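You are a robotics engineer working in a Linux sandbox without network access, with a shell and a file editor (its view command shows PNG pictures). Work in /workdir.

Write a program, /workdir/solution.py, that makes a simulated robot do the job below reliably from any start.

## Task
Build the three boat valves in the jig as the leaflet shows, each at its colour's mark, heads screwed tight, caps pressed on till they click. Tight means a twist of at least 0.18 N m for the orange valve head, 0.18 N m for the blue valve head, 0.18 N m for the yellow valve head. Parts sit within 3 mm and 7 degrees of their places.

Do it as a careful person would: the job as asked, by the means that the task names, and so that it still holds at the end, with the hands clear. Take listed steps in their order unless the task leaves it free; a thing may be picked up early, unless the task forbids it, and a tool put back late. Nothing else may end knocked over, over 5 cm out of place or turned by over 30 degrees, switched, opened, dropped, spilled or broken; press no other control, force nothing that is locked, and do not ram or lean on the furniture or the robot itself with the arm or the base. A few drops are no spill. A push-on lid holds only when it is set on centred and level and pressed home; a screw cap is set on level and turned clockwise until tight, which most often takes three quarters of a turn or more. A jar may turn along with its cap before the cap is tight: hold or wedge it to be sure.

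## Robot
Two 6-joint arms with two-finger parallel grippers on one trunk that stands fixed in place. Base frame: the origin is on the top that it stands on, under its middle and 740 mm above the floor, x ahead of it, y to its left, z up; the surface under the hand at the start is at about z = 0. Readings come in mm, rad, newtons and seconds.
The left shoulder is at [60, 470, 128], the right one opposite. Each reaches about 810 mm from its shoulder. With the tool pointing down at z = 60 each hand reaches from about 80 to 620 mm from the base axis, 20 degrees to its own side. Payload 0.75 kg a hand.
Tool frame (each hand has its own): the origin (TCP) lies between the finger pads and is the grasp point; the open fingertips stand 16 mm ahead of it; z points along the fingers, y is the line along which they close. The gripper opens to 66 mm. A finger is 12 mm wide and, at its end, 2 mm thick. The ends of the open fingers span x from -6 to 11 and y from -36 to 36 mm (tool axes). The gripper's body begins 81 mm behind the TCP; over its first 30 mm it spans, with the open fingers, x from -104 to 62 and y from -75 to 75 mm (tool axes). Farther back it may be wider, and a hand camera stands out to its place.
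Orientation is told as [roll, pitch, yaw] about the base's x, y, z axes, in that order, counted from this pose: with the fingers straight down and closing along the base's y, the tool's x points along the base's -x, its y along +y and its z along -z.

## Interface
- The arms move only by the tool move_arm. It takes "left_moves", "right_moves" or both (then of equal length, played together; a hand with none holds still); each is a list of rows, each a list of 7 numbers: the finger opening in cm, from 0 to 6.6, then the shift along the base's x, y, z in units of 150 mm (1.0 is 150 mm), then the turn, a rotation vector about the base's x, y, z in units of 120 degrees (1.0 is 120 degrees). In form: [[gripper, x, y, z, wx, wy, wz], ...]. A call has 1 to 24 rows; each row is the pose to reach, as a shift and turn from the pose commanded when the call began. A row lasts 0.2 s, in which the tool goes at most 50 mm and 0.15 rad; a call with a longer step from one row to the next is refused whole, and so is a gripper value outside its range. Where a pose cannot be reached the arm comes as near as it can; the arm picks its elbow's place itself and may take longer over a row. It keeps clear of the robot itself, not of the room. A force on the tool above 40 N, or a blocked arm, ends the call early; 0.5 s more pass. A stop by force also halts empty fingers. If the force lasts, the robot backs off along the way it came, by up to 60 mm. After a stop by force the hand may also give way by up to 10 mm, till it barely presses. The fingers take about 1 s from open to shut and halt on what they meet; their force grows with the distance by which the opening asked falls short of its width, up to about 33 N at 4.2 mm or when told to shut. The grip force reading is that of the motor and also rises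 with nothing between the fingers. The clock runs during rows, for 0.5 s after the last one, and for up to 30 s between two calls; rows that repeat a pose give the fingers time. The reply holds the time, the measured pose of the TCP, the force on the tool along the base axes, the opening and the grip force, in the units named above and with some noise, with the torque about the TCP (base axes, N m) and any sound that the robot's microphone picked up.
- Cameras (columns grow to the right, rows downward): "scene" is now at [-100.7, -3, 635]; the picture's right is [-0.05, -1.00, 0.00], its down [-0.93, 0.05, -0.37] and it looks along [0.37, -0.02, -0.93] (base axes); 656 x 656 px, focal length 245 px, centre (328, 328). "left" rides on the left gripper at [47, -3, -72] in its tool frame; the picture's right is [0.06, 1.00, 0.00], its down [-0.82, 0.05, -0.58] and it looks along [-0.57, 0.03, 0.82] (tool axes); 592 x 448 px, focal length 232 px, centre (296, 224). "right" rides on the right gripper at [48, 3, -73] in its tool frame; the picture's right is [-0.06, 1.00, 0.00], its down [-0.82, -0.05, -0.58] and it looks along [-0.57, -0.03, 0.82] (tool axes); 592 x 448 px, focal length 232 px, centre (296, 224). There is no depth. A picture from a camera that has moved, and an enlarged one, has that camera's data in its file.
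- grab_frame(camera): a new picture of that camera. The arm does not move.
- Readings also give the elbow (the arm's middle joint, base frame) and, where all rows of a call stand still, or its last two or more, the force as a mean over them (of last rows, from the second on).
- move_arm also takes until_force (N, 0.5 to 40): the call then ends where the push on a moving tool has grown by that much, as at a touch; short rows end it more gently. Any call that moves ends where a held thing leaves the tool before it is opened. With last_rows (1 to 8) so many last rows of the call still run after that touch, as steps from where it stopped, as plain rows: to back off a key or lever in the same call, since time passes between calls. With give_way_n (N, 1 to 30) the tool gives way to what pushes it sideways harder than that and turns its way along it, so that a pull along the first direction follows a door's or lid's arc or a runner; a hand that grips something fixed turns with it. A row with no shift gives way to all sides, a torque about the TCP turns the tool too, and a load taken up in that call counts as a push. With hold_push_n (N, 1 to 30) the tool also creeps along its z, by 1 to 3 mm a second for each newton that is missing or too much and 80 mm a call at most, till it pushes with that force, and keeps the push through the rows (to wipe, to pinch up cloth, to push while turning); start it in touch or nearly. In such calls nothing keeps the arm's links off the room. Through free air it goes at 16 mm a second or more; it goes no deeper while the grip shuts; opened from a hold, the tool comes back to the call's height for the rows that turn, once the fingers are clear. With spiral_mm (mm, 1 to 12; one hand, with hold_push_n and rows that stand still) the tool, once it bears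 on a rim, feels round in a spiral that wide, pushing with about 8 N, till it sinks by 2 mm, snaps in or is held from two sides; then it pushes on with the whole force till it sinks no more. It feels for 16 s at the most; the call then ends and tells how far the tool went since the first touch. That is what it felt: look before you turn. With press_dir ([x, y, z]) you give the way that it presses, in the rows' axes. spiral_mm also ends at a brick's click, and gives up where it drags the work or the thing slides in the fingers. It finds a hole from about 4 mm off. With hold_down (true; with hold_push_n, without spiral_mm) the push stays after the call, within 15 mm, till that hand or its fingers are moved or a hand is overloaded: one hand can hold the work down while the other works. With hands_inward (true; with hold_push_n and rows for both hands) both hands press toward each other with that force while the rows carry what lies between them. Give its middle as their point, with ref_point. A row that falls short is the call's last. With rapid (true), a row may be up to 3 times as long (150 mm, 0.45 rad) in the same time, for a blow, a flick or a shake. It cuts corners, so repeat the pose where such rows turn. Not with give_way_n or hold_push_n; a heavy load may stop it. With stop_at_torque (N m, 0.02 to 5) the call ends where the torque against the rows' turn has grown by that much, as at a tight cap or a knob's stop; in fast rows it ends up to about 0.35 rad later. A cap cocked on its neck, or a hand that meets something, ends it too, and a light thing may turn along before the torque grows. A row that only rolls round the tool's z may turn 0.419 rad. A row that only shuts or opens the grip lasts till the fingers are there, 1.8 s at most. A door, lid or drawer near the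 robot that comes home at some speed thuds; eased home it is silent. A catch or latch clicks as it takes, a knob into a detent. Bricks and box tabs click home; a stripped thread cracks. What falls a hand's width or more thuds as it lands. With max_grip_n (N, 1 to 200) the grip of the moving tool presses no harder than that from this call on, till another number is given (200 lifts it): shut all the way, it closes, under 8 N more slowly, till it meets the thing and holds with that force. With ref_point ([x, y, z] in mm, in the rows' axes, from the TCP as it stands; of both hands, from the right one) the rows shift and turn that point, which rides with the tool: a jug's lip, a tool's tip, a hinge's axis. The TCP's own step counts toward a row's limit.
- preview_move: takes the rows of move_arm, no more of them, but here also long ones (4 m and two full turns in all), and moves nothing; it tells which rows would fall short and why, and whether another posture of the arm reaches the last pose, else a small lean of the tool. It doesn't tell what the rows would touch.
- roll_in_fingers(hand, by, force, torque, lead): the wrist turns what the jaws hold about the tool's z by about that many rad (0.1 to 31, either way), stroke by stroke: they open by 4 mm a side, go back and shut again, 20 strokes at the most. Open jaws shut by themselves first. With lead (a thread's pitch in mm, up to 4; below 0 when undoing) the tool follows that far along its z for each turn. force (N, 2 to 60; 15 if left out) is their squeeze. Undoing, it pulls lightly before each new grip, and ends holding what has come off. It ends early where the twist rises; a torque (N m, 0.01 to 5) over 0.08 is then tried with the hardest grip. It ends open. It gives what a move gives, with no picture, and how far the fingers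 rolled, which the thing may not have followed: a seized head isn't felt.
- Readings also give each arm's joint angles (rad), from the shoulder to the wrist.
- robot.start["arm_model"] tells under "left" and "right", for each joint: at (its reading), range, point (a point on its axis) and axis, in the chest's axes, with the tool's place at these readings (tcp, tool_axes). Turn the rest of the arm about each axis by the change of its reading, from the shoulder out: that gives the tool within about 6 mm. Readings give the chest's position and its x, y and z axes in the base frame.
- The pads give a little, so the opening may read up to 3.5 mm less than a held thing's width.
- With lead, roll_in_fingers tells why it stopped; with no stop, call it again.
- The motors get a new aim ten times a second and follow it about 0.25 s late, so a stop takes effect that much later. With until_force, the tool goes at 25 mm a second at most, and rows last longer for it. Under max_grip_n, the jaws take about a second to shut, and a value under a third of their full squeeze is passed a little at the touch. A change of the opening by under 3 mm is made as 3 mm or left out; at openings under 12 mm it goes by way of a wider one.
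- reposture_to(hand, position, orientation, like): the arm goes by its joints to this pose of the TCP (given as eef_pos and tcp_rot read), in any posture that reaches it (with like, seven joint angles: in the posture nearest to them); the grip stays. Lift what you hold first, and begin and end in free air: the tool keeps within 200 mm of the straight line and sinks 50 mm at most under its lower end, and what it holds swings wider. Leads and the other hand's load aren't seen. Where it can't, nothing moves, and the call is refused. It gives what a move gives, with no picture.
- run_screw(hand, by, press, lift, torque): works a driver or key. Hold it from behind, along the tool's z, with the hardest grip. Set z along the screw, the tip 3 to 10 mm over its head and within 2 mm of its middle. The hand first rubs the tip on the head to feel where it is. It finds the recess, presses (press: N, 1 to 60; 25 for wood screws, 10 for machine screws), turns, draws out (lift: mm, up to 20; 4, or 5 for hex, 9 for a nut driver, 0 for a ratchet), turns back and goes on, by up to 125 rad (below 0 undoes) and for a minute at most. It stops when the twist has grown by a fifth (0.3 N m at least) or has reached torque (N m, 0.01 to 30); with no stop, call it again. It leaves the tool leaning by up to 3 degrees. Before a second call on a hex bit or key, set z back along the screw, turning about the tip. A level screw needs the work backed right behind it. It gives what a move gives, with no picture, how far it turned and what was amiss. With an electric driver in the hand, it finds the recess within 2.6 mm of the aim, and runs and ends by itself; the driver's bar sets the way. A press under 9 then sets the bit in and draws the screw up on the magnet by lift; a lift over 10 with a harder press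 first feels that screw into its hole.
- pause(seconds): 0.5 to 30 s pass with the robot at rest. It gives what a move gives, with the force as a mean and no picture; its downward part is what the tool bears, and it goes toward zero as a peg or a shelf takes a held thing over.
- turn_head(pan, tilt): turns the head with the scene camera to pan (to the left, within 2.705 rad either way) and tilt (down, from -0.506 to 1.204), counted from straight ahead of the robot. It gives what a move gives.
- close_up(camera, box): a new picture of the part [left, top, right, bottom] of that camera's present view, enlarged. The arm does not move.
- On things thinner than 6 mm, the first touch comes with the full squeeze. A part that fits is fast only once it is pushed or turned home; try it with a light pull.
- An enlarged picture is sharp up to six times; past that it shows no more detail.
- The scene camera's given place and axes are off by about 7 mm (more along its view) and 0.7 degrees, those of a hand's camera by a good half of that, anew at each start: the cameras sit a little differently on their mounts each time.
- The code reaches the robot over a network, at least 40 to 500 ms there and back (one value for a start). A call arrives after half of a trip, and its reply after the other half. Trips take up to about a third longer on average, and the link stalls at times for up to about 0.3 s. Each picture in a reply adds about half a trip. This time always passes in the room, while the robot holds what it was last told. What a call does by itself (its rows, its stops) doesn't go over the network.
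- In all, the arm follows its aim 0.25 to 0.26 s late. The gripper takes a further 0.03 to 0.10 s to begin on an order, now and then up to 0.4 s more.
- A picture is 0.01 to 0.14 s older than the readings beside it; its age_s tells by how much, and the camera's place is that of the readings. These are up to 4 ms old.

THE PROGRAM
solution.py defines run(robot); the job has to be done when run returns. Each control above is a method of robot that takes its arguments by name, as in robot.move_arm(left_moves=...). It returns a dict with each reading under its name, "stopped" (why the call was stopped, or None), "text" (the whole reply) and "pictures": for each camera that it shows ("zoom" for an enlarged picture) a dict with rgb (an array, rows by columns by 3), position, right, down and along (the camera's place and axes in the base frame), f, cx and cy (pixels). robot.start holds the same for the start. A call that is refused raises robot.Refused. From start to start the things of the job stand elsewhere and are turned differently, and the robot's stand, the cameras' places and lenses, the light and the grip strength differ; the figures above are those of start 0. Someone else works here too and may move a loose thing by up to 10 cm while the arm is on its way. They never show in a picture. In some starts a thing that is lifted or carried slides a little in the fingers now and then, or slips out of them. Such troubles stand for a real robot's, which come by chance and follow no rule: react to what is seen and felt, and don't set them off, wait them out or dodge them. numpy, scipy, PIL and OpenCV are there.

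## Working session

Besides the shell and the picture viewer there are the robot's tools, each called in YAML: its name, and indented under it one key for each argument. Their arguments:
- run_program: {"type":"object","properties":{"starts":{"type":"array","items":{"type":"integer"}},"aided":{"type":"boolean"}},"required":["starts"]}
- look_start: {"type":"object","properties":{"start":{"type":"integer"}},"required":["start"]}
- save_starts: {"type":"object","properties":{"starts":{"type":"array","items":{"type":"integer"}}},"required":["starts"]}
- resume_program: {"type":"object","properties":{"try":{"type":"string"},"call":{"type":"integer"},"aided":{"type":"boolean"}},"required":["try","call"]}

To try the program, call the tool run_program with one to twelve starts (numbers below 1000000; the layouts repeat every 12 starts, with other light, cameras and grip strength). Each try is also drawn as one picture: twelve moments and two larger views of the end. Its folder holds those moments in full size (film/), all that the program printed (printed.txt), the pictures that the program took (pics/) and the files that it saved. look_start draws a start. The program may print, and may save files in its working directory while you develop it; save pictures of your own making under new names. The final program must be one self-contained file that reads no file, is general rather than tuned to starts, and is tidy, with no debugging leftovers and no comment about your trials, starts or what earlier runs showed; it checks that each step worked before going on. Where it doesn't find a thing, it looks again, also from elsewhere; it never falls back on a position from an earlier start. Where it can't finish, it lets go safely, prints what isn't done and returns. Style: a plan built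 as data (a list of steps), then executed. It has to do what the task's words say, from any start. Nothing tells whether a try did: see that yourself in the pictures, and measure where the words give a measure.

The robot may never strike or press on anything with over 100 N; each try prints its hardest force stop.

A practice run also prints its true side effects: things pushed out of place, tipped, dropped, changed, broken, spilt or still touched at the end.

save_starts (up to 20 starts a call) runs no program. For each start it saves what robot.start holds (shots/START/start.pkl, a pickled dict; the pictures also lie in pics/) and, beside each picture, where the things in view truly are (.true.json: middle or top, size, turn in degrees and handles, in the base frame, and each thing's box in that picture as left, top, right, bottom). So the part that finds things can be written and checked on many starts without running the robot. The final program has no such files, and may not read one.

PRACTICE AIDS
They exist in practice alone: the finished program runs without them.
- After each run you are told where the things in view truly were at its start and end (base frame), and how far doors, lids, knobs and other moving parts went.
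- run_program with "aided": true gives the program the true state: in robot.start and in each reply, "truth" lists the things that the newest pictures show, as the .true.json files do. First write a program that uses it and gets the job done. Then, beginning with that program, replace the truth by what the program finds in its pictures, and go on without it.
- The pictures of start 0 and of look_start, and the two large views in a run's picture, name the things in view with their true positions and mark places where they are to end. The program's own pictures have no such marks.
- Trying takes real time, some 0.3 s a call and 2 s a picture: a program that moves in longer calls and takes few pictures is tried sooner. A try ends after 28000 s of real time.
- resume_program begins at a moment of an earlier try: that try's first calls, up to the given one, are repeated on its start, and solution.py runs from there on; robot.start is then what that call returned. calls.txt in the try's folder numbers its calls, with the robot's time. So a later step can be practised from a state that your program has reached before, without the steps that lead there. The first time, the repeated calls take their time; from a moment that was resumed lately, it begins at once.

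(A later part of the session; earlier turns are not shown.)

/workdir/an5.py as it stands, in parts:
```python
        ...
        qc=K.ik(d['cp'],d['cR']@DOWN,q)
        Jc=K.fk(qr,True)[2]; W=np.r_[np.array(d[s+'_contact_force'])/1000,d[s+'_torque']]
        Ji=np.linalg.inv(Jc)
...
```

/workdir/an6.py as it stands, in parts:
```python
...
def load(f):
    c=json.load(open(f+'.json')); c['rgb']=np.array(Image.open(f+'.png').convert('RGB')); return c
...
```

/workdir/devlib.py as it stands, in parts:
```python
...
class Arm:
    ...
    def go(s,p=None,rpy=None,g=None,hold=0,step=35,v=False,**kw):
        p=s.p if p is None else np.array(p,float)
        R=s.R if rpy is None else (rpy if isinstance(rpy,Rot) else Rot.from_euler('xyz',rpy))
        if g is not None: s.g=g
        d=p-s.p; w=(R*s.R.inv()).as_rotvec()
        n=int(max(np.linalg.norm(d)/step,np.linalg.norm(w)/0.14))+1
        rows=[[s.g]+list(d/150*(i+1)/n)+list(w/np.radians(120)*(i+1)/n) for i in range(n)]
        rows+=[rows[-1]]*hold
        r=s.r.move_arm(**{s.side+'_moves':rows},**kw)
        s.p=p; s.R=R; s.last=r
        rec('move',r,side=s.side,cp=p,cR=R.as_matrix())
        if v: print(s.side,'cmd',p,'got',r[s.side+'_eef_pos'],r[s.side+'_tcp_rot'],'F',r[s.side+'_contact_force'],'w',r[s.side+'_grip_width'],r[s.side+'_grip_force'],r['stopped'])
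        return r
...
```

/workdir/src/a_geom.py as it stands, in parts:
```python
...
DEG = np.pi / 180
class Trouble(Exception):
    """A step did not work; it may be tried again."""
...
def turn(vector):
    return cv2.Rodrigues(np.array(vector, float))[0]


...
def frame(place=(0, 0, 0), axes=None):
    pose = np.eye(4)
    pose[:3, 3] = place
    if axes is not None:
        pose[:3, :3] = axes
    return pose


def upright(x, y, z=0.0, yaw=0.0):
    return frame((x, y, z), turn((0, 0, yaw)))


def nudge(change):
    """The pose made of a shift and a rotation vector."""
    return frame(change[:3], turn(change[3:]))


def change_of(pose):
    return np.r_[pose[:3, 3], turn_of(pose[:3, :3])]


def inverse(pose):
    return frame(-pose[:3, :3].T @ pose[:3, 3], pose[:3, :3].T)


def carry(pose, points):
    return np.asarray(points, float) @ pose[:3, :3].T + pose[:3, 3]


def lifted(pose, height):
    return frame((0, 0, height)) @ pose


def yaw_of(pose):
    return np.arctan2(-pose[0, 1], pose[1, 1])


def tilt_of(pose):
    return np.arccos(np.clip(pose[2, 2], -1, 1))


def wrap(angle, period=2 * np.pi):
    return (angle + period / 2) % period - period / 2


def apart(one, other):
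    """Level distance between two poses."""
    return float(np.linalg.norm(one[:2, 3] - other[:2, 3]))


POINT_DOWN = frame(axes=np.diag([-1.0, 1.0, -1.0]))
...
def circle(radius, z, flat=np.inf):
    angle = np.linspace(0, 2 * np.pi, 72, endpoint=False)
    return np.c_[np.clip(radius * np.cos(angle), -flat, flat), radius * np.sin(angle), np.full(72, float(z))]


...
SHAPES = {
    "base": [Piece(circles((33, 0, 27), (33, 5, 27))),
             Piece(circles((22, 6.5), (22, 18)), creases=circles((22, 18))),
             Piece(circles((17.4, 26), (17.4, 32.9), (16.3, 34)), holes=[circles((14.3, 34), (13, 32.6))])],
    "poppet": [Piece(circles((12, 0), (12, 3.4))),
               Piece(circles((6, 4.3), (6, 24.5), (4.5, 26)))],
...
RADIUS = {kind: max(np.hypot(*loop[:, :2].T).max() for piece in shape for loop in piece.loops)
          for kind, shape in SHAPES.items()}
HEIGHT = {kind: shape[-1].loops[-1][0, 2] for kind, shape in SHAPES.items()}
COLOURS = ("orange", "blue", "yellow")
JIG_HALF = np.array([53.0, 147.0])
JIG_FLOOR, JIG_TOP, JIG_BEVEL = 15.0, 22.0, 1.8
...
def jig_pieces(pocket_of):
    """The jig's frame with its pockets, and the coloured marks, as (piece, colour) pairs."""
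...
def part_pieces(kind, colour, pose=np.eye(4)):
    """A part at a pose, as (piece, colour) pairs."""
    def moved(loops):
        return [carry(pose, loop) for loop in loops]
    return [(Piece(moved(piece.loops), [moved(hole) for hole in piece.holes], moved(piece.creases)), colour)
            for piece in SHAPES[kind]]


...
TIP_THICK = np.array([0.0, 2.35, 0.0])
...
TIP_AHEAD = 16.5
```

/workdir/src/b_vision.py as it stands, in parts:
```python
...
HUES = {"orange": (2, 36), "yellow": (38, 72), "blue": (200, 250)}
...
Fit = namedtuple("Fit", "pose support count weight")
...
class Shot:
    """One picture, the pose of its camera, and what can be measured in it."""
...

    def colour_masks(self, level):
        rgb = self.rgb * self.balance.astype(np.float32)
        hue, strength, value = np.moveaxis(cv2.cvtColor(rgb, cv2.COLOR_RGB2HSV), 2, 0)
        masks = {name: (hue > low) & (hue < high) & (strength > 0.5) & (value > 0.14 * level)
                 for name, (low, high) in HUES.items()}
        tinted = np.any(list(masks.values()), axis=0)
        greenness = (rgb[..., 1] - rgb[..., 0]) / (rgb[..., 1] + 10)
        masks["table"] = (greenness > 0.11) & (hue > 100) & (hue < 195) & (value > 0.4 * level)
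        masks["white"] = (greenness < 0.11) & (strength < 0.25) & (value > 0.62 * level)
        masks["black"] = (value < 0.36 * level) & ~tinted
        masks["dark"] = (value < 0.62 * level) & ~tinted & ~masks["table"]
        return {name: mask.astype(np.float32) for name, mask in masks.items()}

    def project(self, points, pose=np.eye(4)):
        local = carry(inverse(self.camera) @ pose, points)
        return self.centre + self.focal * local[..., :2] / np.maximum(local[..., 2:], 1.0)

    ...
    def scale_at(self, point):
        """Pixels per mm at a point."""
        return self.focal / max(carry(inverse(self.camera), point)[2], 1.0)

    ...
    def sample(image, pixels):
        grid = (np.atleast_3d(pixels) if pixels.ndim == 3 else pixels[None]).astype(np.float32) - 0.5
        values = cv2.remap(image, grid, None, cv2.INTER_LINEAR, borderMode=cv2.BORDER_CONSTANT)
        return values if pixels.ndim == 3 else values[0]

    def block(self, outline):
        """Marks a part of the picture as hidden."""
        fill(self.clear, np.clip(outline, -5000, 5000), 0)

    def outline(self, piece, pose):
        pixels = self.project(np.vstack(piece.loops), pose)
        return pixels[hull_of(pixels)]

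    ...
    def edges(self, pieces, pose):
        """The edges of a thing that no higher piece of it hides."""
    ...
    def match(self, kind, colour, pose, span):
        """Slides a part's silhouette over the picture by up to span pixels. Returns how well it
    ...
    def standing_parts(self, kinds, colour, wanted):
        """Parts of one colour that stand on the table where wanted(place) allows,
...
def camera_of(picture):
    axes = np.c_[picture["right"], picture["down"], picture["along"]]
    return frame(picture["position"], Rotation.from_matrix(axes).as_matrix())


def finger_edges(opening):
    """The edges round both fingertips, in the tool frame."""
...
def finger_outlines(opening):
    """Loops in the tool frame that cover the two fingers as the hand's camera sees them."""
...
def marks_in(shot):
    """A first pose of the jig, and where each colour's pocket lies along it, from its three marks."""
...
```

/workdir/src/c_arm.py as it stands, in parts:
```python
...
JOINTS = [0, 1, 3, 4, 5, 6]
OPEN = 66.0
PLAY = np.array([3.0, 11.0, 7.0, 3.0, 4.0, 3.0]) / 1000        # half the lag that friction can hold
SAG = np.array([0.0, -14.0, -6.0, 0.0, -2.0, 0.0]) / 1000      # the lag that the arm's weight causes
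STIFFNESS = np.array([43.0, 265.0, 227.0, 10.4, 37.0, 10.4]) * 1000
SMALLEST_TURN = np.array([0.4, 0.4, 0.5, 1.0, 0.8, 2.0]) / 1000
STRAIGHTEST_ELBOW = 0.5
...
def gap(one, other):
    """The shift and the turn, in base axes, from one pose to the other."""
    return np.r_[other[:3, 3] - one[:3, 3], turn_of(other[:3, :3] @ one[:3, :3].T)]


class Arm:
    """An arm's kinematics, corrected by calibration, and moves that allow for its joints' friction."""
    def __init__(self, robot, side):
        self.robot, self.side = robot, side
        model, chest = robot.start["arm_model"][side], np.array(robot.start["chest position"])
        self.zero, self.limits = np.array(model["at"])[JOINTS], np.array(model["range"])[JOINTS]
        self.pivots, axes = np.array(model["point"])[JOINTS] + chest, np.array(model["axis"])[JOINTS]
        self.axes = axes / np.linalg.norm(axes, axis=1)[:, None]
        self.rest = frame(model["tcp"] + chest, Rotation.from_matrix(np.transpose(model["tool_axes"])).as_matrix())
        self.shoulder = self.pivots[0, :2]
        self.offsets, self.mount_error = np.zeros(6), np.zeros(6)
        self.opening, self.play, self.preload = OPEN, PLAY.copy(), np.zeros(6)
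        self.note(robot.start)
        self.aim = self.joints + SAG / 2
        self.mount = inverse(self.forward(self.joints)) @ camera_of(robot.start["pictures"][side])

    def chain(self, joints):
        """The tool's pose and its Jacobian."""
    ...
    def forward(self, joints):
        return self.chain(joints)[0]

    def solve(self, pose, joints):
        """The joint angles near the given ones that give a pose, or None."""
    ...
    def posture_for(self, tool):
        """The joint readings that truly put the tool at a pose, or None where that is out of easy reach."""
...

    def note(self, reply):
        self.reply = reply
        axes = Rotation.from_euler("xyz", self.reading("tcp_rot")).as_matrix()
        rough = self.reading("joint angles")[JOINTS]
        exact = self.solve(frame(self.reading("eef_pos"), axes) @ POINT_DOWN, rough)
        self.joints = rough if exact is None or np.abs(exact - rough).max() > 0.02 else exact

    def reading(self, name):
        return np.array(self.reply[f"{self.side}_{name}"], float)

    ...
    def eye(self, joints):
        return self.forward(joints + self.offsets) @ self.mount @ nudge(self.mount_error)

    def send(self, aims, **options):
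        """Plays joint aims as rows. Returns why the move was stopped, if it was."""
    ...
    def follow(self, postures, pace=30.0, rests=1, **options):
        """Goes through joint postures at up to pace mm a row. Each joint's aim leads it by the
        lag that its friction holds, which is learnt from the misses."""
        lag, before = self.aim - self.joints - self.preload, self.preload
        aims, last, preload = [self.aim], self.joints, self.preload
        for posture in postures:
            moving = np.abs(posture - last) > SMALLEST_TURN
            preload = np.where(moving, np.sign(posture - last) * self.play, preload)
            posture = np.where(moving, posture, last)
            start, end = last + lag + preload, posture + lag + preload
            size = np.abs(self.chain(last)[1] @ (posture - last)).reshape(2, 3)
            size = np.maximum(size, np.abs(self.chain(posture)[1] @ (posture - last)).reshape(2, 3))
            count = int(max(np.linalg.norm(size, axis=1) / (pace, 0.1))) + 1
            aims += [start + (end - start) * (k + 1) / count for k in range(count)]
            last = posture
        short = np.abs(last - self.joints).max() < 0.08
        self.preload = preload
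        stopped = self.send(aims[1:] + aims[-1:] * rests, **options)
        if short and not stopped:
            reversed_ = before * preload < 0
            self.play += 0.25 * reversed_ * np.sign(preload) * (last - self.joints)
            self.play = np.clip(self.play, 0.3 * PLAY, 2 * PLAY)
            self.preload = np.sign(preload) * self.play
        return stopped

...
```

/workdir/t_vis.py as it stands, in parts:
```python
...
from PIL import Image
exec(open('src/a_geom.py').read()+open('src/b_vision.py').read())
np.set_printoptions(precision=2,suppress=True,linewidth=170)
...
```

View /workdir/pics/m.png

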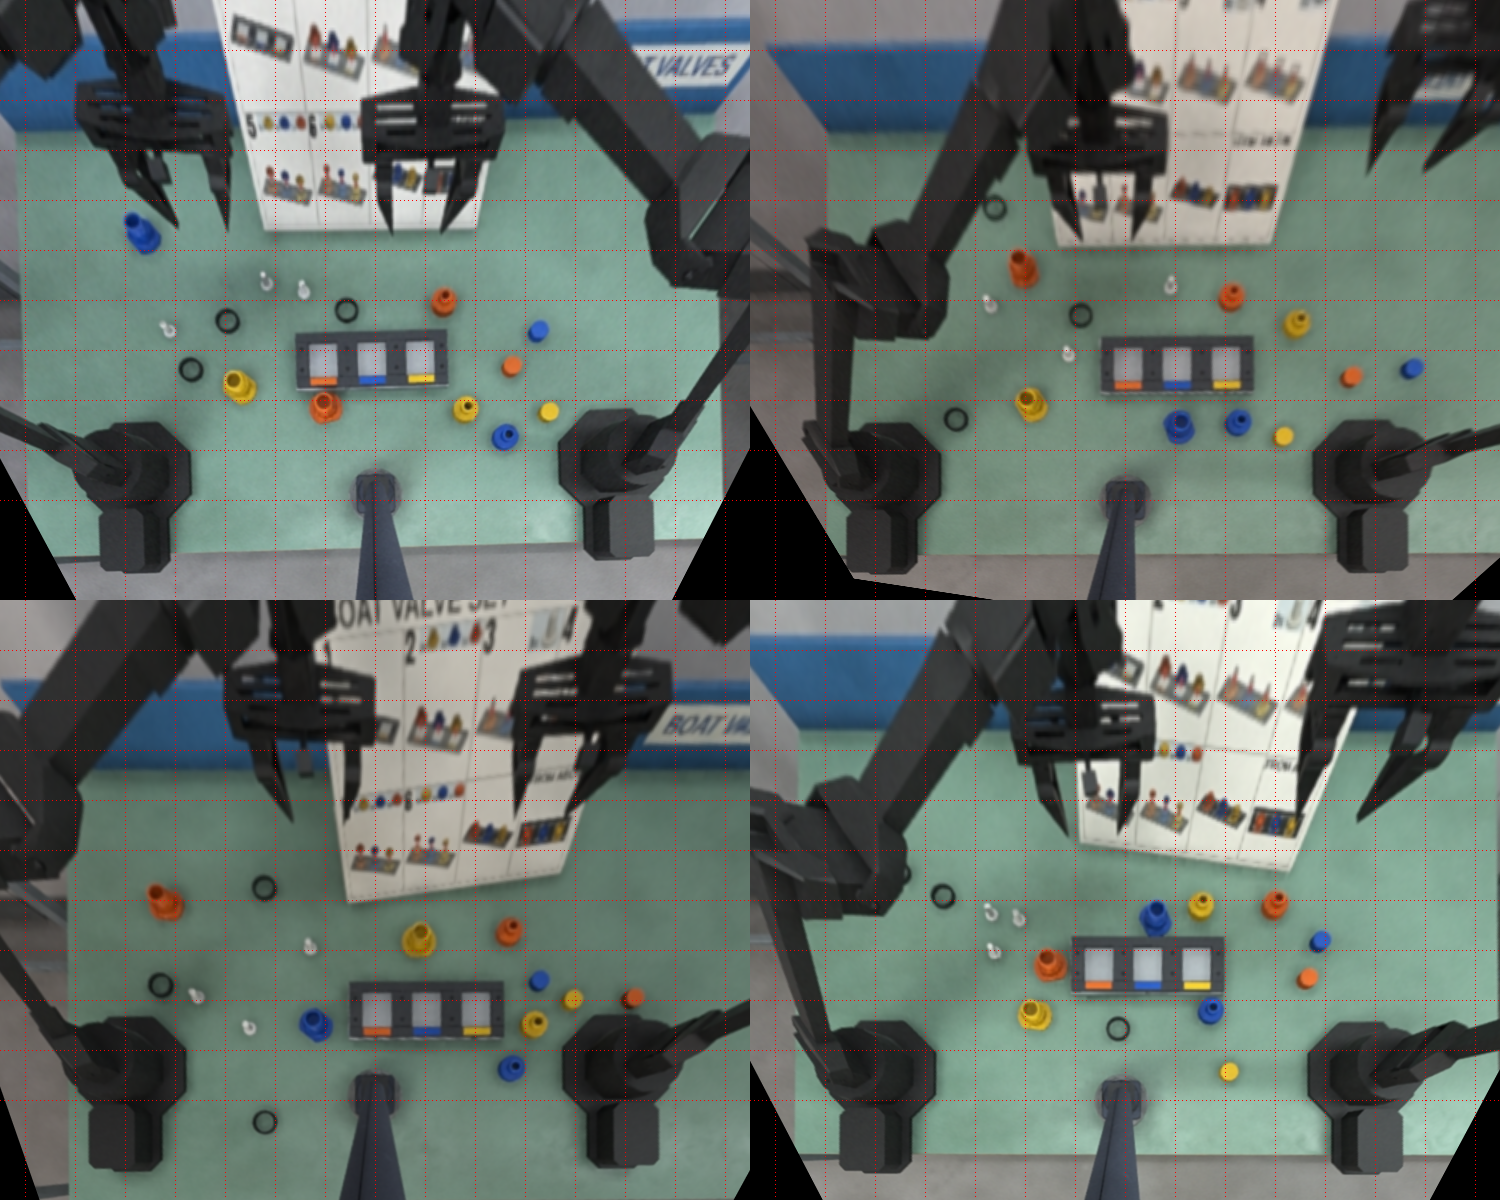

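```bash
cd /workdir && python3 - <<'E'
import re
s=open('src/c_arm.py').read()
s=s.replace("PLAY = np.array([3.0, 11.0, 7.0, 3.0, 4.0, 3.0]) / 1000 ","PLAY = np.array([3.0, 11.0, 6.0, 2.2, 1.5, 1.5]) / 1000 ")
s=s.replace("SMALLEST_TURN = np.array([0.4, 0.4, 0.5, 1.0, 0.8, 2.0]) / 1000","SMALLEST_TURN = np.array([0.8, 0.8, 0.8, 1.5, 1.0, 3.0]) / 1000")
old=s[s.index("    def note(self, reply):"):s.index("    def reading(self, name):")]
new='''    def note(self, reply):
        """Takes in a reply. The TCP's place is read more finely than the joints, and refines them."""
        self.reply = reply
        joints = self.reading("joint angles")[JOINTS]
        pose, jacobian = self.chain(joints)
        self.joints = joints + np.linalg.pinv(jacobian[:3]) @ (self.reading("eef_pos") - pose[:3, 3])

'''
s=s.replace(old,new)
s=s.replace("self.play += 0.25 * reversed_","self.play += 0.15 * reversed_").replace("np.clip(self.play, 0.3 * PLAY, 2 * PLAY)","np.clip(self.play, 0.4 * PLAY, 2 * PLAY)")
open('src/c_arm.py','w').write(s)

s=open('src/b_vision.py').read()
old=s[s.index("    def colour_masks(self, level):"):s.index("    def project(self, points")]
new='''    def colour_masks(self, usual):
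        """What has which colour; light and dark are judged against the table nearby."""
        rgb = self.rgb * self.balance.astype(np.float32)
        hue, strength, value = np.moveaxis(cv2.cvtColor(rgb, cv2.COLOR_RGB2HSV), 2, 0)
        greenness = (rgb[..., 1] - rgb[..., 0]) / (rgb[..., 1] + 10)
        table = (greenness > 0.11) & (hue > 100) & (hue < 195) & (value > 0.4 * usual)
        light, share = (cv2.GaussianBlur(np.float32(image[::8, ::8]), (0, 0), 6) for image in (value * table, table))
        level = cv2.resize(np.float32((light + 0.02 * usual) / (share + 0.02)), tuple(self.size))
        masks = {name: (hue > low) & (hue < high) & (strength > 0.5) & (value > 0.14 * level)
                 for name, (low, high) in HUES.items()}
        tinted = np.any(list(masks.values()), axis=0)
        masks["table"] = table & (value > 0.55 * level)
        masks["white"] = (greenness < 0.11) & (strength < 0.25) & (value > 0.62 * level)
        masks["black"] = (value < 0.45 * level) & ~tinted
        masks["dark"] = (value < 0.62 * level) & ~tinted & ~masks["table"]
        return {name: mask.astype(np.float32) for name, mask in masks.items()}

'''
s=s.replace(old,new)
s+='''

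def table_ends(shot):
    """The middle of the leaflet's foot, as a pose whose x points behind it (or None),
    and the x at which the table's back rail stands."""
    x, y = np.meshgrid(np.arange(300, 900, 3.0), np.arange(-600, 600, 5.0))
    pixels = shot.project(np.stack([x, y, 0 * x], -1))
    table, white = (shot.sample(shot.masks[name], pixels) for name in ("table", "white"))
    table = cv2.blur(table, (5, 1)) > 0.6
    ends = np.where(table.any(1), x.shape[1] - table[:, ::-1].argmax(1), 0).clip(0, x.shape[1] - 8)
    rows = np.arange(len(ends))
    points = np.c_[x[rows, ends], y[:, 0]]
    pale = np.mean([white[rows, ends + k] for k in range(2, 8)], axis=0) > 0.4
    foot, best = points[pale & (ends > 0)], []
    for slope in np.arange(-0.4, 0.4, 0.01):
        depth = foot[:, 0] - slope * foot[:, 1]
        best = max([best] + [foot[np.abs(depth - level) < 5] for level in depth[::8]], key=len)
    rail = np.quantile(points[:, 0], 0.8) - 10
    if len(best) < 30:
        return None, rail
    slope, depth = np.polyfit(best[:, 1], best[:, 0], 1)
    middle = np.quantile(best[:, 1], (0.03, 0.97)).mean()
    return upright(depth + slope * middle, middle, 0, -np.arctan(slope)), rail
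'''
open('src/b_vision.py','w').write(s)
E
cat > src/d_room.py <<'E'


# ------------------------------------------------------------------ calibration

class Calibration:
    """What is known of the joints' offsets, the cameras' mounts and the jig's place.
    Every fit of a thing in a picture adds to it."""

    def __init__(self, arms):
        arm_doubt = [0.03, 0.02, 0.02, 0.05, 0.05, 0.05, 5, 5, 7, 0.006, 0.006, 0.006]
        self.doubt = np.r_[arm_doubt * 2, 6, 6, 10, 0.012, 0.012, 0.012, 500, 500, 1.5, 1]
        self.root, self.state = np.diag(1 / self.doubt), np.zeros(34)
        self.scene_error, self.jig_place = self.state[24:30], self.state[30:]
        for arm, first in zip(arms, (0, 12)):
            arm.offsets, arm.mount_error = self.state[first:first + 6], self.state[first + 6:first + 12]

    @property
    def jig(self):
        return upright(*self.jig_place)

    def learn(self, miss, fit, rows=slice(0, 6), noise=(0.3, 0.002)):
        """Adjusts the state so that miss(), the error of a fitted pose in its own axes, gets small.
        Returns whether the fit was plausible; if not, nothing changes."""
        spread = np.linalg.inv(fit.weight + 1e-4 * np.eye(6)) + np.diag(np.repeat(noise, 3) ** 2)
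        whiten, known = np.linalg.inv(np.linalg.cholesky(spread[rows, rows])), self.state.copy()

        def misses(state):
            self.state[:] = state
            return np.r_[whiten @ miss()[rows], self.root @ (state - known)]
        result = least_squares(misses, known, x_scale=self.doubt, method="lm", max_nfev=300)
        plausible = result.cost < 25
        self.state[:] = result.x if plausible else known
        if plausible:
            self.root = np.linalg.qr(result.jac, mode="r")
        return plausible


# ------------------------------------------------------------------ what stands in the room

class Part:
    def __init__(self, kind, colour, pose):
        self.kind, self.colour, self.pose = kind, colour, pose

    def __str__(self):
        return f"{self.colour} {self.kind}"

    @property
    def pieces(self):
        return part_pieces(self.kind, self.colour)


def hand_points(opening):
    """Points all over the hand, in the tool frame."""
    back = np.array([0, 5, 10, 16, 24, 34, 48, 70])[:, None]
    finger = np.vstack([tip + thick * TIP_THICK + back * (way[0], thick * EDGE_FRONT[1], -1)
                        for tip, way in ((TIP_FRONT, EDGE_FRONT), (TIP_BACK, EDGE_BACK)) for thick in (0, 1)])
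    finger = np.vstack([finger, (finger[8:16] + finger[24:]) / 2]) + (0, opening / 2, 0)
    body = np.mgrid[-104:62:8j, -75:75:7j, -171:-81:3j].reshape(3, -1).T
    camera = np.mgrid[25:70:3j, -22:22:3j, -56:-55].reshape(3, -1).T
    return np.vstack([finger, finger * (1, -1, 1), body, camera])


def part_points(kind):
    return np.vstack([piece.loops[0][::6] for piece in SHAPES[kind]])


class Room:
    """The things that a hand has to keep clear of."""

    LEAFLET_HALF, LEAFLET_DEPTH, LEAFLET_HEIGHT, LEAFLET_LEAN, RAIL_HEIGHT = 210, 195, 265, 0.45, 135
    TRUNK_LEAN = np.array([-0.2, 0.0, 1.0])

    def __init__(self, arms, calibration):
        self.calibration = calibration
        self.posts = [(*arm.shoulder, radius, top) for arm in arms for radius, top in ((125, 25), (85, 190))]
        self.posts.append((0, 0, 50, 30))
        self.loose, self.built, self.pocket_of = [], {colour: [] for colour in COLOURS}, {}
        self.leaflet, self.rail = None, np.inf

    def pocket(self, colour):
        return self.calibration.jig @ frame((0, self.pocket_of[colour], JIG_FLOOR))

    def clearance(self, points, without=None):
        """The least distance from these points to anything but the table and one part."""
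        parts = [part for part in sum(self.built.values(), self.loose) if part is not without]
        posts = np.array(self.posts + [(*part.pose[:2, 3], piece.loops[0][0, 0] if index else RADIUS[part.kind],
                                        part.pose[2, 3] + piece.loops[-1][0, 2])
                                       for part in parts for index, piece in enumerate(SHAPES[part.kind])])
        height = points[:, 2]
        beside = np.linalg.norm(points[:, None, :2] - posts[:, :2], axis=2) - posts[:, 2]
        gaps = [np.maximum(beside, height[:, None] - posts[:, 3]).min(1),
                np.maximum(self.rail - points[:, 0], height - self.RAIL_HEIGHT) - 10,
                np.linalg.norm(points - height[:, None] * self.TRUNK_LEAN, axis=1) - 40]
        if self.pocket_of:
            local = carry(inverse(self.calibration.jig), points)
            gaps.append(np.c_[np.abs(local[:, :2]) - JIG_HALF, height - JIG_TOP].max(1))
        if self.leaflet is not None:
            behind, aside, _ = carry(inverse(self.leaflet), points).T
            gaps.append(np.max([self.LEAFLET_LEAN * height - behind, behind - self.LEAFLET_DEPTH,
                                np.abs(aside) - self.LEAFLET_HALF, height - self.LEAFLET_HEIGHT], axis=0) - 10)
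        return float(np.min(gaps))

    def on_free_table(self, place):
        """Whether a loose part could stand at a place."""
        point = np.array([[*place, 1.0]])
        fixed = [np.linalg.norm(place - post[:2]) > post[2] - 15 for post in np.array(self.posts)]
        inside_jig = (np.abs(carry(inverse(self.calibration.jig), point)[0, :2]) < JIG_HALF).all()
        behind_leaflet = False
        if self.leaflet is not None:
            behind, aside, _ = carry(inverse(self.leaflet), point)[0]
            behind_leaflet = behind > 0 and abs(aside) < self.LEAFLET_HALF + 0.2 * behind
        return all(fixed) and not inside_jig and not behind_leaflet and -150 < place[0] < self.rail \
            and abs(place[1]) < 700
E
cat > src/e_work.py <<'E'


# ------------------------------------------------------------------ the work

KINDS_OF = {**{colour: ("base", "head", "cap") for colour in COLOURS}, "white": ("poppet",), "black": ("seal",)}

# How a part is held: its width there, the fingertips' height on it and the squeeze. How it is
# fitted, in heights over the pocket's floor: the top that it has to pass, and its seat.
Handling = namedtuple("Handling", "width tips squeeze entry seat")
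HANDLING = {
    "base": Handling(34.8, 21.5, 25, 7.0, 0.0),
    "poppet": Handling(12.0, 15.0, 15, 34.0, 20.0),
    "seal": Handling(47.0, 2.5, 4, 34.0, 18.0),
    "head": Handling(48.6, 4.5, 25, 46.0, 30.0),
    "cap": Handling(35.0, 4.5, 20, 54.0, 50.0),
}
PAD_MIDDLE = 2.0
HOVER = 60.0


def grip_on(kind, yaw, lean=0.0, toward=0.0):
    """The tool's pose for holding a part that stands at the origin. With a lean, the fingers
    point outward along the bearing toward."""
    tips = frame((0, 0, HANDLING[kind].tips + 6 * abs(np.sin(lean))),
                 turn(lean * np.array([np.sin(toward), -np.cos(toward), 0])) @ turn((0, 0, yaw)))
    return tips @ POINT_DOWN @ frame((-PAD_MIDDLE, 0, -TIP_AHEAD))


def opening_for(kind):
    return min(HANDLING[kind].width + 20, OPEN)


class Builder:
    def __init__(self, robot):
        self.robot = robot
        self.arms = [Arm(robot, side) for side in ("left", "right")]
        self.calibration = Calibration(self.arms)
        self.room = Room(self.arms, self.calibration)
        self.balance = {}

    # -------------------------------------------------------------- pictures

    def shot(self, name, picture, camera):
        shot = Shot(picture, camera, self.balance.get(name))
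        self.balance[name] = shot.balance
        return shot

    def scene_shot(self, box=None):
        reply = self.robot.close_up(camera="scene", box=box) if box else self.robot.grab_frame(camera="scene")
        picture = reply["pictures"]["zoom" if box else "scene"]
        stated = camera_of(picture)
        shot = self.shot("scene", picture, stated @ nudge(self.calibration.scene_error))
        shot.camera_now = lambda: stated @ nudge(self.calibration.scene_error)
        return shot

    def hand_shot(self, arm, hide_fingers=True):
        picture = self.robot.grab_frame(camera=arm.side)["pictures"][arm.side]
        joints = arm.solve(camera_of(picture) @ inverse(arm.mount), arm.joints)
        arm.joints = arm.joints if joints is None else joints
        joints = arm.joints
        shot = self.shot(arm.side, picture, arm.eye(joints))
        shot.camera_now = lambda: arm.eye(joints)
        for loop in finger_outlines(arm.width) if hide_fingers else ():
            shot.block(shot.project(loop, arm.tool))
        return shot

    def learn(self, shot, fit, true_pose, **options):
        """Calibrates on a thing fitted in a shot; true_pose(seen) tells where it must be.
        Returns where the thing is now seen, or None if the fit is not plausible."""
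        relative = inverse(shot.camera) @ fit.pose

        def miss():
            seen = shot.camera_now() @ relative
            return change_of(inverse(seen) @ true_pose(seen))
        plausible = self.calibration.learn(miss, fit, **options)
        shot.camera = shot.camera_now()
        return shot.camera @ relative if plausible else None

    def hide_parts(self, shot, parts):
        for part in parts:
            for piece, _ in part.pieces:
                shot.block(shot.outline(piece, part.pose))

    def measure_jig(self, shot, guess=None):
        """Fits the jig in a shot and calibrates on it. Returns its pose as seen, or None."""
        rough = guess is not None
        fit = shot.fit(jig_pieces(self.room.pocket_of), guess if rough else self.calibration.jig,
                       [30, 30, 30, 0.1, 0.1, 0.1] if rough else [5, 5, 5, 0.03, 0.03, 0.03],
                       (20, 12, 8, 5, 3, 2, 2) if rough else (8, 5, 3, 2))
        trace("jig", shot, fit)
        if fit.support < 0.5 or fit.count < 60:
            return None
        return self.learn(shot, fit, lambda seen: self.calibration.jig)

    # -------------------------------------------------------------- finding things

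    def park(self, arm, swing=0.0):
        sign = np.sign(arm.shoulder[1])
        place = arm.shoulder + 270 * np.array([np.cos(swing), -sign * np.sin(swing)])
        posture = arm.posture_for(upright(*place, 230, -sign * swing) @ POINT_DOWN)
        if np.abs(posture - arm.joints).max() > 0.1:
            self.travel(arm, posture)

    def find_jig(self):
        for tilt in (1.05, 1.2, 0.9):
            self.robot.turn_head(pan=0.0, tilt=tilt)
            self.overview = self.scene_shot()
            shot = self.scene_shot(self.box_round(self.overview, (20, 700), (-330, 330)))
            marks = marks_in(shot)
            if marks:
                pose, self.room.pocket_of = marks
                self.calibration.jig_place[:] = (*pose[:2, 3], 0, yaw_of(pose))
                if self.measure_jig(shot, pose) is not None:
                    self.overview.camera = self.overview.camera_now()
                    self.room.leaflet, self.room.rail = table_ends(self.overview)
                    return
        raise Trouble("the jig is not to be seen")

    @staticmethod
    def box_round(shot, xs, ys):
        pixels = shot.project([(x, y, 0) for x in xs for y in ys])
        half = min(np.ptp(pixels, axis=0).max() / 2, shot.size.min() / 2)
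        middle = np.clip((pixels.min(0) + pixels.max(0)) / 2, half, shot.size - half)
        return [int(value) for value in (*(middle - half), *(middle + half))]

    def parts_in(self, shot, wanted):
        found = [(score, kind, pose, colour) for colour, kinds in KINDS_OF.items()
                 for score, kind, pose in shot.standing_parts(kinds, colour, wanted)]
        return [(score, Part(kind, colour, pose)) for score, kind, pose, colour in found]

    def survey(self):
        """Lists the loose parts that the scene camera sees."""
        found = []
        for ys in ((170, 640), (-240, 240), (-640, -170)):
            shot = self.scene_shot(self.box_round(self.overview, (-100, 650), ys))
            found += self.parts_in(shot, self.room.on_free_table)
        self.room.loose = []
        for _, part in sorted(found, key=lambda find: -find[0]):
            if all(apart(part.pose, other.pose) > 25 for other in self.room.loose):
                self.room.loose.append(part)

    def calibrate(self, arm):
        """Finds how the arm and its camera truly stand, from its own fingers and views of the jig."""
        shot = self.hand_shot(arm, hide_fingers=False)
        fit = shot.fit(finger_edges(arm.width), arm.tool, [6, 6, 6, 0.006, 0.006, 0.006], (24, 16, 8, 4, 2))
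        trace("fingers", shot, fit)
        if fit.support < 0.5 or self.learn(shot, fit, lambda seen: arm.tool, noise=(0.1, 0.002)) is None:
            raise Trouble(f"the {arm.side} camera does not show its fingers")
        sign, learnt = np.sign(arm.shoulder[1]), 0
        for x, y, z, yaw, lean in ((-30, 90, 190, -0.6, 0), (-20, 110, 100, 0.1, 0), (40, 170, 100, -2.0, 0),
                                   (0, 260, 130, -1.5, 0.5), (70, 140, 130, -2.9, 0.0), (-50, 150, 90, -0.9, 0)):
            view = self.calibration.jig @ upright(x, sign * y, z, sign * yaw) @ nudge([0, 0, 0, 0, -lean, 0]) @ POINT_DOWN
            for pull in np.arange(0, 0.5, 0.04):
                goal = frame((*(pull * (arm.shoulder - view[:2, 3])), 0)) @ view
                posture = arm.posture_for(goal)
                if posture is not None and self.room.clearance(carry(goal, hand_points(OPEN))) > 25:
                    self.travel(arm, posture, rests=3)
                    shot = self.hand_shot(arm)
                    marks = None if learnt else marks_in(shot)
                    guess = marks[0] if marks else self.calibration.jig
                    learnt += self.measure_jig(shot, guess) is not None
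                    break
        self.park(arm)
        if learnt < 3:
            raise Trouble(f"the {arm.side} hand could not be calibrated")

    # -------------------------------------------------------------- moving

    def travel(self, arm, posture, **options):
        """Swings an arm to a posture, as low as there is room for."""
        points = hand_points(arm.opening)
        if arm.part:
            points = np.vstack([points, carry(arm.held, part_points(arm.part.kind))])

        def raised(joints, height):
            tool = lifted(arm.forward(joints + arm.offsets), height)
            for pull in (0, 0.06, 0.12, 0.2, 0.3):
                found = arm.posture_for(frame((*(pull * (arm.shoulder - tool[:2, 3])), 0)) @ tool)
                if found is not None:
                    return np.r_[found[:5], joints[5] + wrap(found[5] - joints[5])]
            return joints

        def room_on(path):
            samples = np.vstack([np.linspace(a, b, int(np.abs(b - a).max() / 0.08) + 2)[1:]
                                 for a, b in zip([arm.joints] + path, path)])
            clouds = (carry(arm.forward(joints + arm.offsets), points) for joints in samples)
            return min(min(self.room.clearance(cloud, arm.part), cloud[:, 2].min() - 10) for cloud in clouds)
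        best = None
        for height in (0, 30, 60, 110, 170):
            path = [raised(arm.joints, height), raised(posture, height), posture] if height else [posture]
            room = room_on(path)
            if best is None or room > best[0] + 2:
                best = room, path
            if room > 14:
                break
        self.check(arm, arm.follow(best[1], pace=30 if arm.part else 40, **options))

    def check(self, arm, stopped):
        if stopped:
            raise Trouble(f"the {arm.side} hand was stopped: {stopped}")

    def slide(self, arm, goal, **options):
        self.check(arm, arm.slide(goal, **options))

    def choose_grip(self, arm, part, leans=(0.0,)):
        """The roomiest grip on a standing part that the arm reaches, as (cost, grip), or None."""
        place, options = frame(part.pose[:3, 3]), []
        toward = np.arctan2(*(place[:2, 3] - arm.shoulder)[::-1])
        points = hand_points(opening_for(part.kind))
        for lean in leans:
            for yaw in toward + (np.array([0, np.pi]) if lean > 0.2 else np.arange(-11, 12) * 15 * DEG):
                grip = grip_on(part.kind, yaw, lean, toward)
                posture = arm.posture_for(lifted(place @ grip, HOVER))
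                if posture is not None:
                    room = self.room.clearance(carry(place @ grip, points), part)
                    if room > 2:
                        cost = max(12 - room, 0) + 30 * lean + abs(posture[5]) + 10 * max(0.9 - posture[2], 0)
                        options.append((cost, grip))
        return min(options, key=lambda option: option[0], default=None)

    def spot(self, arm, part):
        """Measures a standing part with the hand's camera. Returns whether it is there."""
        shot = self.hand_shot(arm)
        score, pose = shot.match(part.kind, part.colour, part.pose, int(18 * shot.scale_at(part.pose[:3, 3])))
        if score < 0.5:
            trace("match", shot, Fit(pose, score, 0, 0), part.pieces)
            return False
        fit = shot.fit(part.pieces, pose, [4, 4, 3, 0.03, 0.03, 0.3 if part.kind == "base" else 1e-3], (8, 5, 3, 2))
        trace(str(part), shot, fit, part.pieces)
        if fit.support < 0.5:
            return False
        seen = self.learn(shot, fit, lambda seen: upright(*seen[:2, 3], 0, yaw_of(seen)), rows=slice(2, 5),
                          noise=(1.0, 0.01))
        if seen is None:
            return False
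        fit = shot.fit(part.pieces, upright(*seen[:2, 3], 0, yaw_of(seen)),
                       [4, 4, 0.2, 0.003, 0.003, 0.3 if part.kind == "base" else 1e-3], (3, 2))
        part.pose = upright(*fit.pose[:2, 3], 0, yaw_of(fit.pose))
        return True

    def measure_held(self, arm, shot):
        part = arm.part
        fit = shot.fit(part.pieces, arm.tool @ arm.held, [2, 2, 2, 0.04, 0.04, 0.06 if part.kind == "base" else 1e-3],
                       (10, 6, 4, 2, 2))
        trace("held " + str(part), shot, fit, part.pieces)
        if fit.support < 0.45:
            return False
        arm.held = inverse(arm.tool) @ fit.pose
        part.pose = fit.pose
        return True

    def pick(self, arm, part, grip):
        kind = part.kind

        def tool(height):
            return lifted(frame(part.pose[:3, 3]) @ grip, height)
        arm.opening = opening_for(kind)
        self.travel(arm, arm.posture_for(tool(HOVER)), rests=2)
        if not self.spot(arm, part):
            raise Trouble(f"the {part} is not where it was")
        self.slide(arm, tool(HEIGHT[kind] - HANDLING[kind].tips + 8), rests=2)
        if not self.spot(arm, part):
            raise Trouble(f"the {part} is not where it was")
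        for height in (5, 0):
            self.slide(arm, tool(height))
        note("at grip", gap(arm.tool, tool(0)))
        arm.opening = 0.0
        arm.send([arm.aim] * 3, max_grip_n=HANDLING[kind].squeeze)
        note("gripped", arm.width, arm.reading("grip_force"))
        held = inverse(arm.tool) @ part.pose
        held[1, 3] -= carry(held, (0, 0, HANDLING[kind].tips))[1]
        arm.part, arm.held = part, held
        self.room.loose.remove(part)
        self.slide(arm, lifted(arm.tool, 50), rests=2)
        if not self.measure_held(arm, self.hand_shot(arm)):
            raise Trouble(f"the {part} is not in the hand")
        note("held change", change_of(inverse(held) @ arm.held), arm.width)

    def choose_setting(self, arm, target, yaws):
        """The best of these turns for setting the held part on a target, as (cost, part's pose), or None."""
        points, options = hand_points(opening_for(arm.part.kind)), []
        for yaw in yaws:
            pose = target @ upright(0, 0, 0, yaw)
            tool = pose @ inverse(arm.held)
            posture = arm.posture_for(lifted(tool, 30))
            if posture is not None:
                room = self.room.clearance(carry(lifted(tool, 30), points), arm.part)
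                if room > 2:
                    options.append((max(20 - room, 0) + abs(posture[5]) + 10 * max(0.9 - posture[2], 0), pose))
        return min(options, key=lambda option: option[0], default=None)

    def let_go(self, arm, rise=45):
        part, arm.part = arm.part, None
        arm.opening = opening_for(part.kind)
        arm.send([arm.aim] * 2, max_grip_n=200)
        self.slide(arm, lifted(arm.tool, rise), rests=2)

    def line_up(self, arm, colour):
        """Brings the held part over its valve. Returns the pose that it is to have on the pocket's floor."""
        part, handling = arm.part, HANDLING[arm.part.kind]
        yaws = np.array([-90, 90]) * DEG if part.kind == "base" else np.arange(0, 360, 15) * DEG
        _, pose = self.choose_setting(arm, lifted(self.room.pocket(colour), handling.entry), yaws)
        spin = upright(0, 0, 0, yaw_of(pose) - yaw_of(self.calibration.jig))
        self.travel(arm, arm.posture_for(lifted(pose, 30) @ inverse(arm.held)))
        self.slide(arm, lifted(pose, 12) @ inverse(arm.held), rests=2)
        shot = self.hand_shot(arm)
        before = arm.held
        if not self.measure_held(arm, shot):
            raise Trouble(f"the {part} is not in the hand")
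        note("held change", change_of(inverse(before) @ arm.held))
        self.hide_parts(shot, sum(self.room.built.values(), [part]))
        seen = self.measure_jig(shot)
        if seen is None:
            raise Trouble("the jig is not to be seen")
        note("jig off", gap(self.room.pocket(colour), seen @ frame((0, self.room.pocket_of[colour], JIG_FLOOR))))
        pocket = seen @ frame((0, self.room.pocket_of[colour], JIG_FLOOR))
        return upright(*pocket[:3, 3], yaw_of(pocket)) @ spin

    def lower(self, arm, floor, heights):
        for height in heights:
            self.slide(arm, lifted(floor, height) @ inverse(arm.held), pace=12)
            note("lower", height, gap(arm.tool @ arm.held, lifted(floor, height)), arm.reading("contact_force"))

    def insert(self, arm, colour):
        part, handling = arm.part, HANDLING[arm.part.kind]
        floor = self.line_up(arm, colour)
        self.lower(arm, floor, (handling.entry + 5, handling.entry + 1, handling.entry - 4, handling.seat - 1.5))
        self.let_go(arm)
        part.pose = lifted(floor, handling.seat)
        self.room.built[colour].append(part)
        shot = self.hand_shot(arm)
        fit = shot.fit(part.pieces, part.pose, [4, 4, 6, 0.1, 0.1, 0.1 if part.kind == "base" else 1e-3])
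        trace("placed " + str(part), shot, fit, part.pieces)
        note("placed off", gap(part.pose, fit.pose))
E
python3 - <<'E'
s=open('/workdir/src/c_arm.py').read()
s=s.replace("        self.note(robot.start)\n","        self.part, self.held = None, np.eye(4)\n        self.note(robot.start)\n")
open('/workdir/src/c_arm.py','w').write(s)
E
cat > src/z_dev.py <<'E'


# ---- development wrapper
import pickle, time, traceback
from PIL import Image
np.set_printoptions(precision=2, suppress=True, linewidth=190)
LOG = []; DEV = {'n': 0, 'k': 0}
class Logged:
    def __init__(s, robot):
        s.r = robot; s.start = robot.start; s.Refused = robot.Refused; s.truth = robot.start.get('truth'); s.last = robot.start; DEV['robot'] = s
    def __getattr__(s, name):
        def call(**kw):
            r = getattr(s.r, name)(**kw); DEV['n'] += 1
            if r.get('truth'): s.truth = r['truth']
            if 'time' in r: s.last = r
            LOG.append(dict(n=DEV['n'], call=name, args=kw, reply={k: v for k, v in r.items() if k != 'pictures'}))
            if r.get('stopped'): note('STOPPED', r['stopped'])
            for k in r:
                if 'sound' in k or 'heard' in k or 'micro' in k: note('SOUND', k, r[k])
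            return r
        return call
def dump():
    pickle.dump(LOG, open('log.pkl', 'wb'))
def note(*a):
    a = [x * [1, 1, 1, 1 / DEG, 1 / DEG, 1 / DEG] if isinstance(x, np.ndarray) and x.shape == (6,) else x for x in a]
    print('[%d]' % DEV['n'], *a)
def trace(tag, shot, fit, pieces=None):
    DEV['k'] += 1
    extra = ''
    T = DEV['robot'].truth
    if T and pieces is not None:
        T = T['things'] if isinstance(T, dict) else T
        w = tag.split(); c = [t for t in T if t['name'].split()[0] == w[-2:][0] and t['name'].split()[-1] == w[-1]]
        if c:
            m = carry(fit.pose, (0, 0, HEIGHT[w[-1]] / 2)); t = min(c, key=lambda t: np.linalg.norm(t['centre'] - m))
            extra = 'TRUE %s yaw %s tilt %s err %s' % (t['centre'], t['yaw'], t.get('tilt'), m - t['centre'])
    note('#%d' % DEV['k'], tag, 'sup %.2f n %d' % (fit.support, fit.count), fit.pose[:3, 3], 'yaw %.1f tilt %.1f' % (yaw_of(fit.pose) / DEG, tilt_of(fit.pose) / DEG), extra)
    im = np.clip(shot.rgb * (0.6 + 0.4 * shot.clear[..., None]), 0, 255).astype(np.uint8)
    try:
        e = finger_edges(66) if tag == 'fingers' else shot.edges(pieces or jig_pieces(DEV['B'].room.pocket_of), fit.pose)
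        for p in shot.project(e.points, fit.pose):
            if abs(p).max() < 3000: cv2.circle(im, (int(p[0] * 16 - 8), int(p[1] * 16 - 8)), 12, (255, 0, 255), -1, cv2.LINE_AA, 4)
    except Exception as x: print('trace', x)
    Image.fromarray(im).save('t%03d.jpg' % DEV['k'], quality=88)
def show_state(B):
    for a in B.arms: print(a.side, 'offsets', a.offsets / DEG, 'mount', a.mount_error * [1, 1, 1, 57.3, 57.3, 57.3], 'play', a.play * 1000)
    print('scene', B.calibration.scene_error * [1, 1, 1, 57.3, 57.3, 57.3], 'jig', B.calibration.jig_place * [1, 1, 1, 57.3])
    print('leaflet', None if B.room.leaflet is None else (B.room.leaflet[:2, 3], round(yaw_of(B.room.leaflet) / DEG, 1)), 'rail', B.room.rail)
    print('loose', [(str(p), np.round(p.pose[:2, 3]).tolist()) for p in B.room.loose])
E
cat > exp.py <<'E'
def run(robot):
    robot = Logged(robot); B = DEV['B'] = Builder(robot); L, R = B.arms
    try:
        for a in B.arms: B.park(a)
        B.find_jig(); B.survey(); show_state(B)
        for a in B.arms: B.calibrate(a)
        B.survey(); show_state(B)
        for kind, colour in (('base', 'orange'), ('poppet', 'white'), ('seal', 'black')):
            part = min((p for p in B.room.loose if (p.kind, p.colour) == (kind, colour)), key=lambda p: np.linalg.norm(p.pose[:2, 3] - L.shoulder))
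            B.pick(L, part, B.choose_grip(L, part)[1]); B.insert(L, 'orange')
        show_state(B)
    except Exception: traceback.print_exc(file=__import__('sys').stdout)
    dump()
E
cat > mk.sh <<'E'
cat src/a_geom.py src/b_vision.py src/c_arm.py src/d_room.py src/e_work.py src/z_dev.py ${1:-exp.py} > solution.py && python3 -m pyflakes solution.py 2>/dev/null; python3 -c "import ast;ast.parse(open('solution.py').read())"
E
sh mk.sh; python3 - <<'E'
import pickle
exec(open('/workdir/solution.py').read())
import json
for i in range(12):
    st=pickle.load(open(f'/workdir/shots/{i}/start.pkl','rb')); p=st['pictures']['scene']; t=time.time()
    s=Shot(p,camera_of(p)); l,r=table_ends(s); t=time.time()-t
    T=[t for t in json.load(open(f'/workdir/shots/{i}/pics/000_scene.true.json'))['things'] if t['name']=='leaflet'][0]
    print(i,None if l is None else (carry(l,(96,0,0)),yaw_of(l)/DEG-90),r,T['centre'],T['yaw'],round(t,2))
E
```

```text
0 (array([633.26, -40.43,   0.  ]), np.float64(-87.26937283027866)) 746.0 [626.0, -37.0, 133.0] -87.0 0.06
1 (array([635.15,  10.85,   0.  ]), np.float64(-89.49416005170227)) 707.6 [630.0, -6.0, 133.0] -91.0 0.03
2 (array([582.06, -10.14,   0.  ]), np.float64(-82.60204415445381)) 701.0 [602.0, -10.0, 133.0] -84.0 0.02
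3 (array([ 629.68, -102.38,    0.  ]), np.float64(-88.43771405322926)) 749.0 [619.0, -101.0, 133.0] -89.0 0.02
4 (array([612.89,  46.09,   0.  ]), np.float64(-87.85934094509074)) 749.0 [605.0, 52.0, 133.0] -88.0 0.02
5 (array([603.12,  -0.6 ,   0.  ]), np.float64(-91.84836973521675)) 725.6 [602.0, 1.0, 133.0] -91.0 0.02
6 (array([614.1 ,  25.55,   0.  ]), np.float64(-92.65940946317735)) 728.0 [621.0, 26.0, 133.0] -93.0 0.02
7 (array([602.95, -78.52,   0.  ]), np.float64(-89.11661544029434)) 725.0 [609.0, -76.0, 133.0] -90.0 0.02
8 (array([ 516.13, -144.02,    0.  ]), np.float64(-81.9302668761469)) 650.0 [508.0, -144.0, 133.0] -82.0 0.02
9 (array([ 579.14, -133.22,    0.  ]), np.float64(-97.91447385832441)) 728.0 [586.0, -137.0, 133.0] -98.0 0.02
10 (array([602.75, -18.78,   0.  ]), np.float64(-80.2701210489335)) 734.0 [602.0, -31.0, 133.0] -81.0 0.02
11 (array([632.59,  50.52,   0.  ]), np.float64(-91.18431198368545)) 734.0 [629.0, 53.0, 133.0] -91.0 0.02
```

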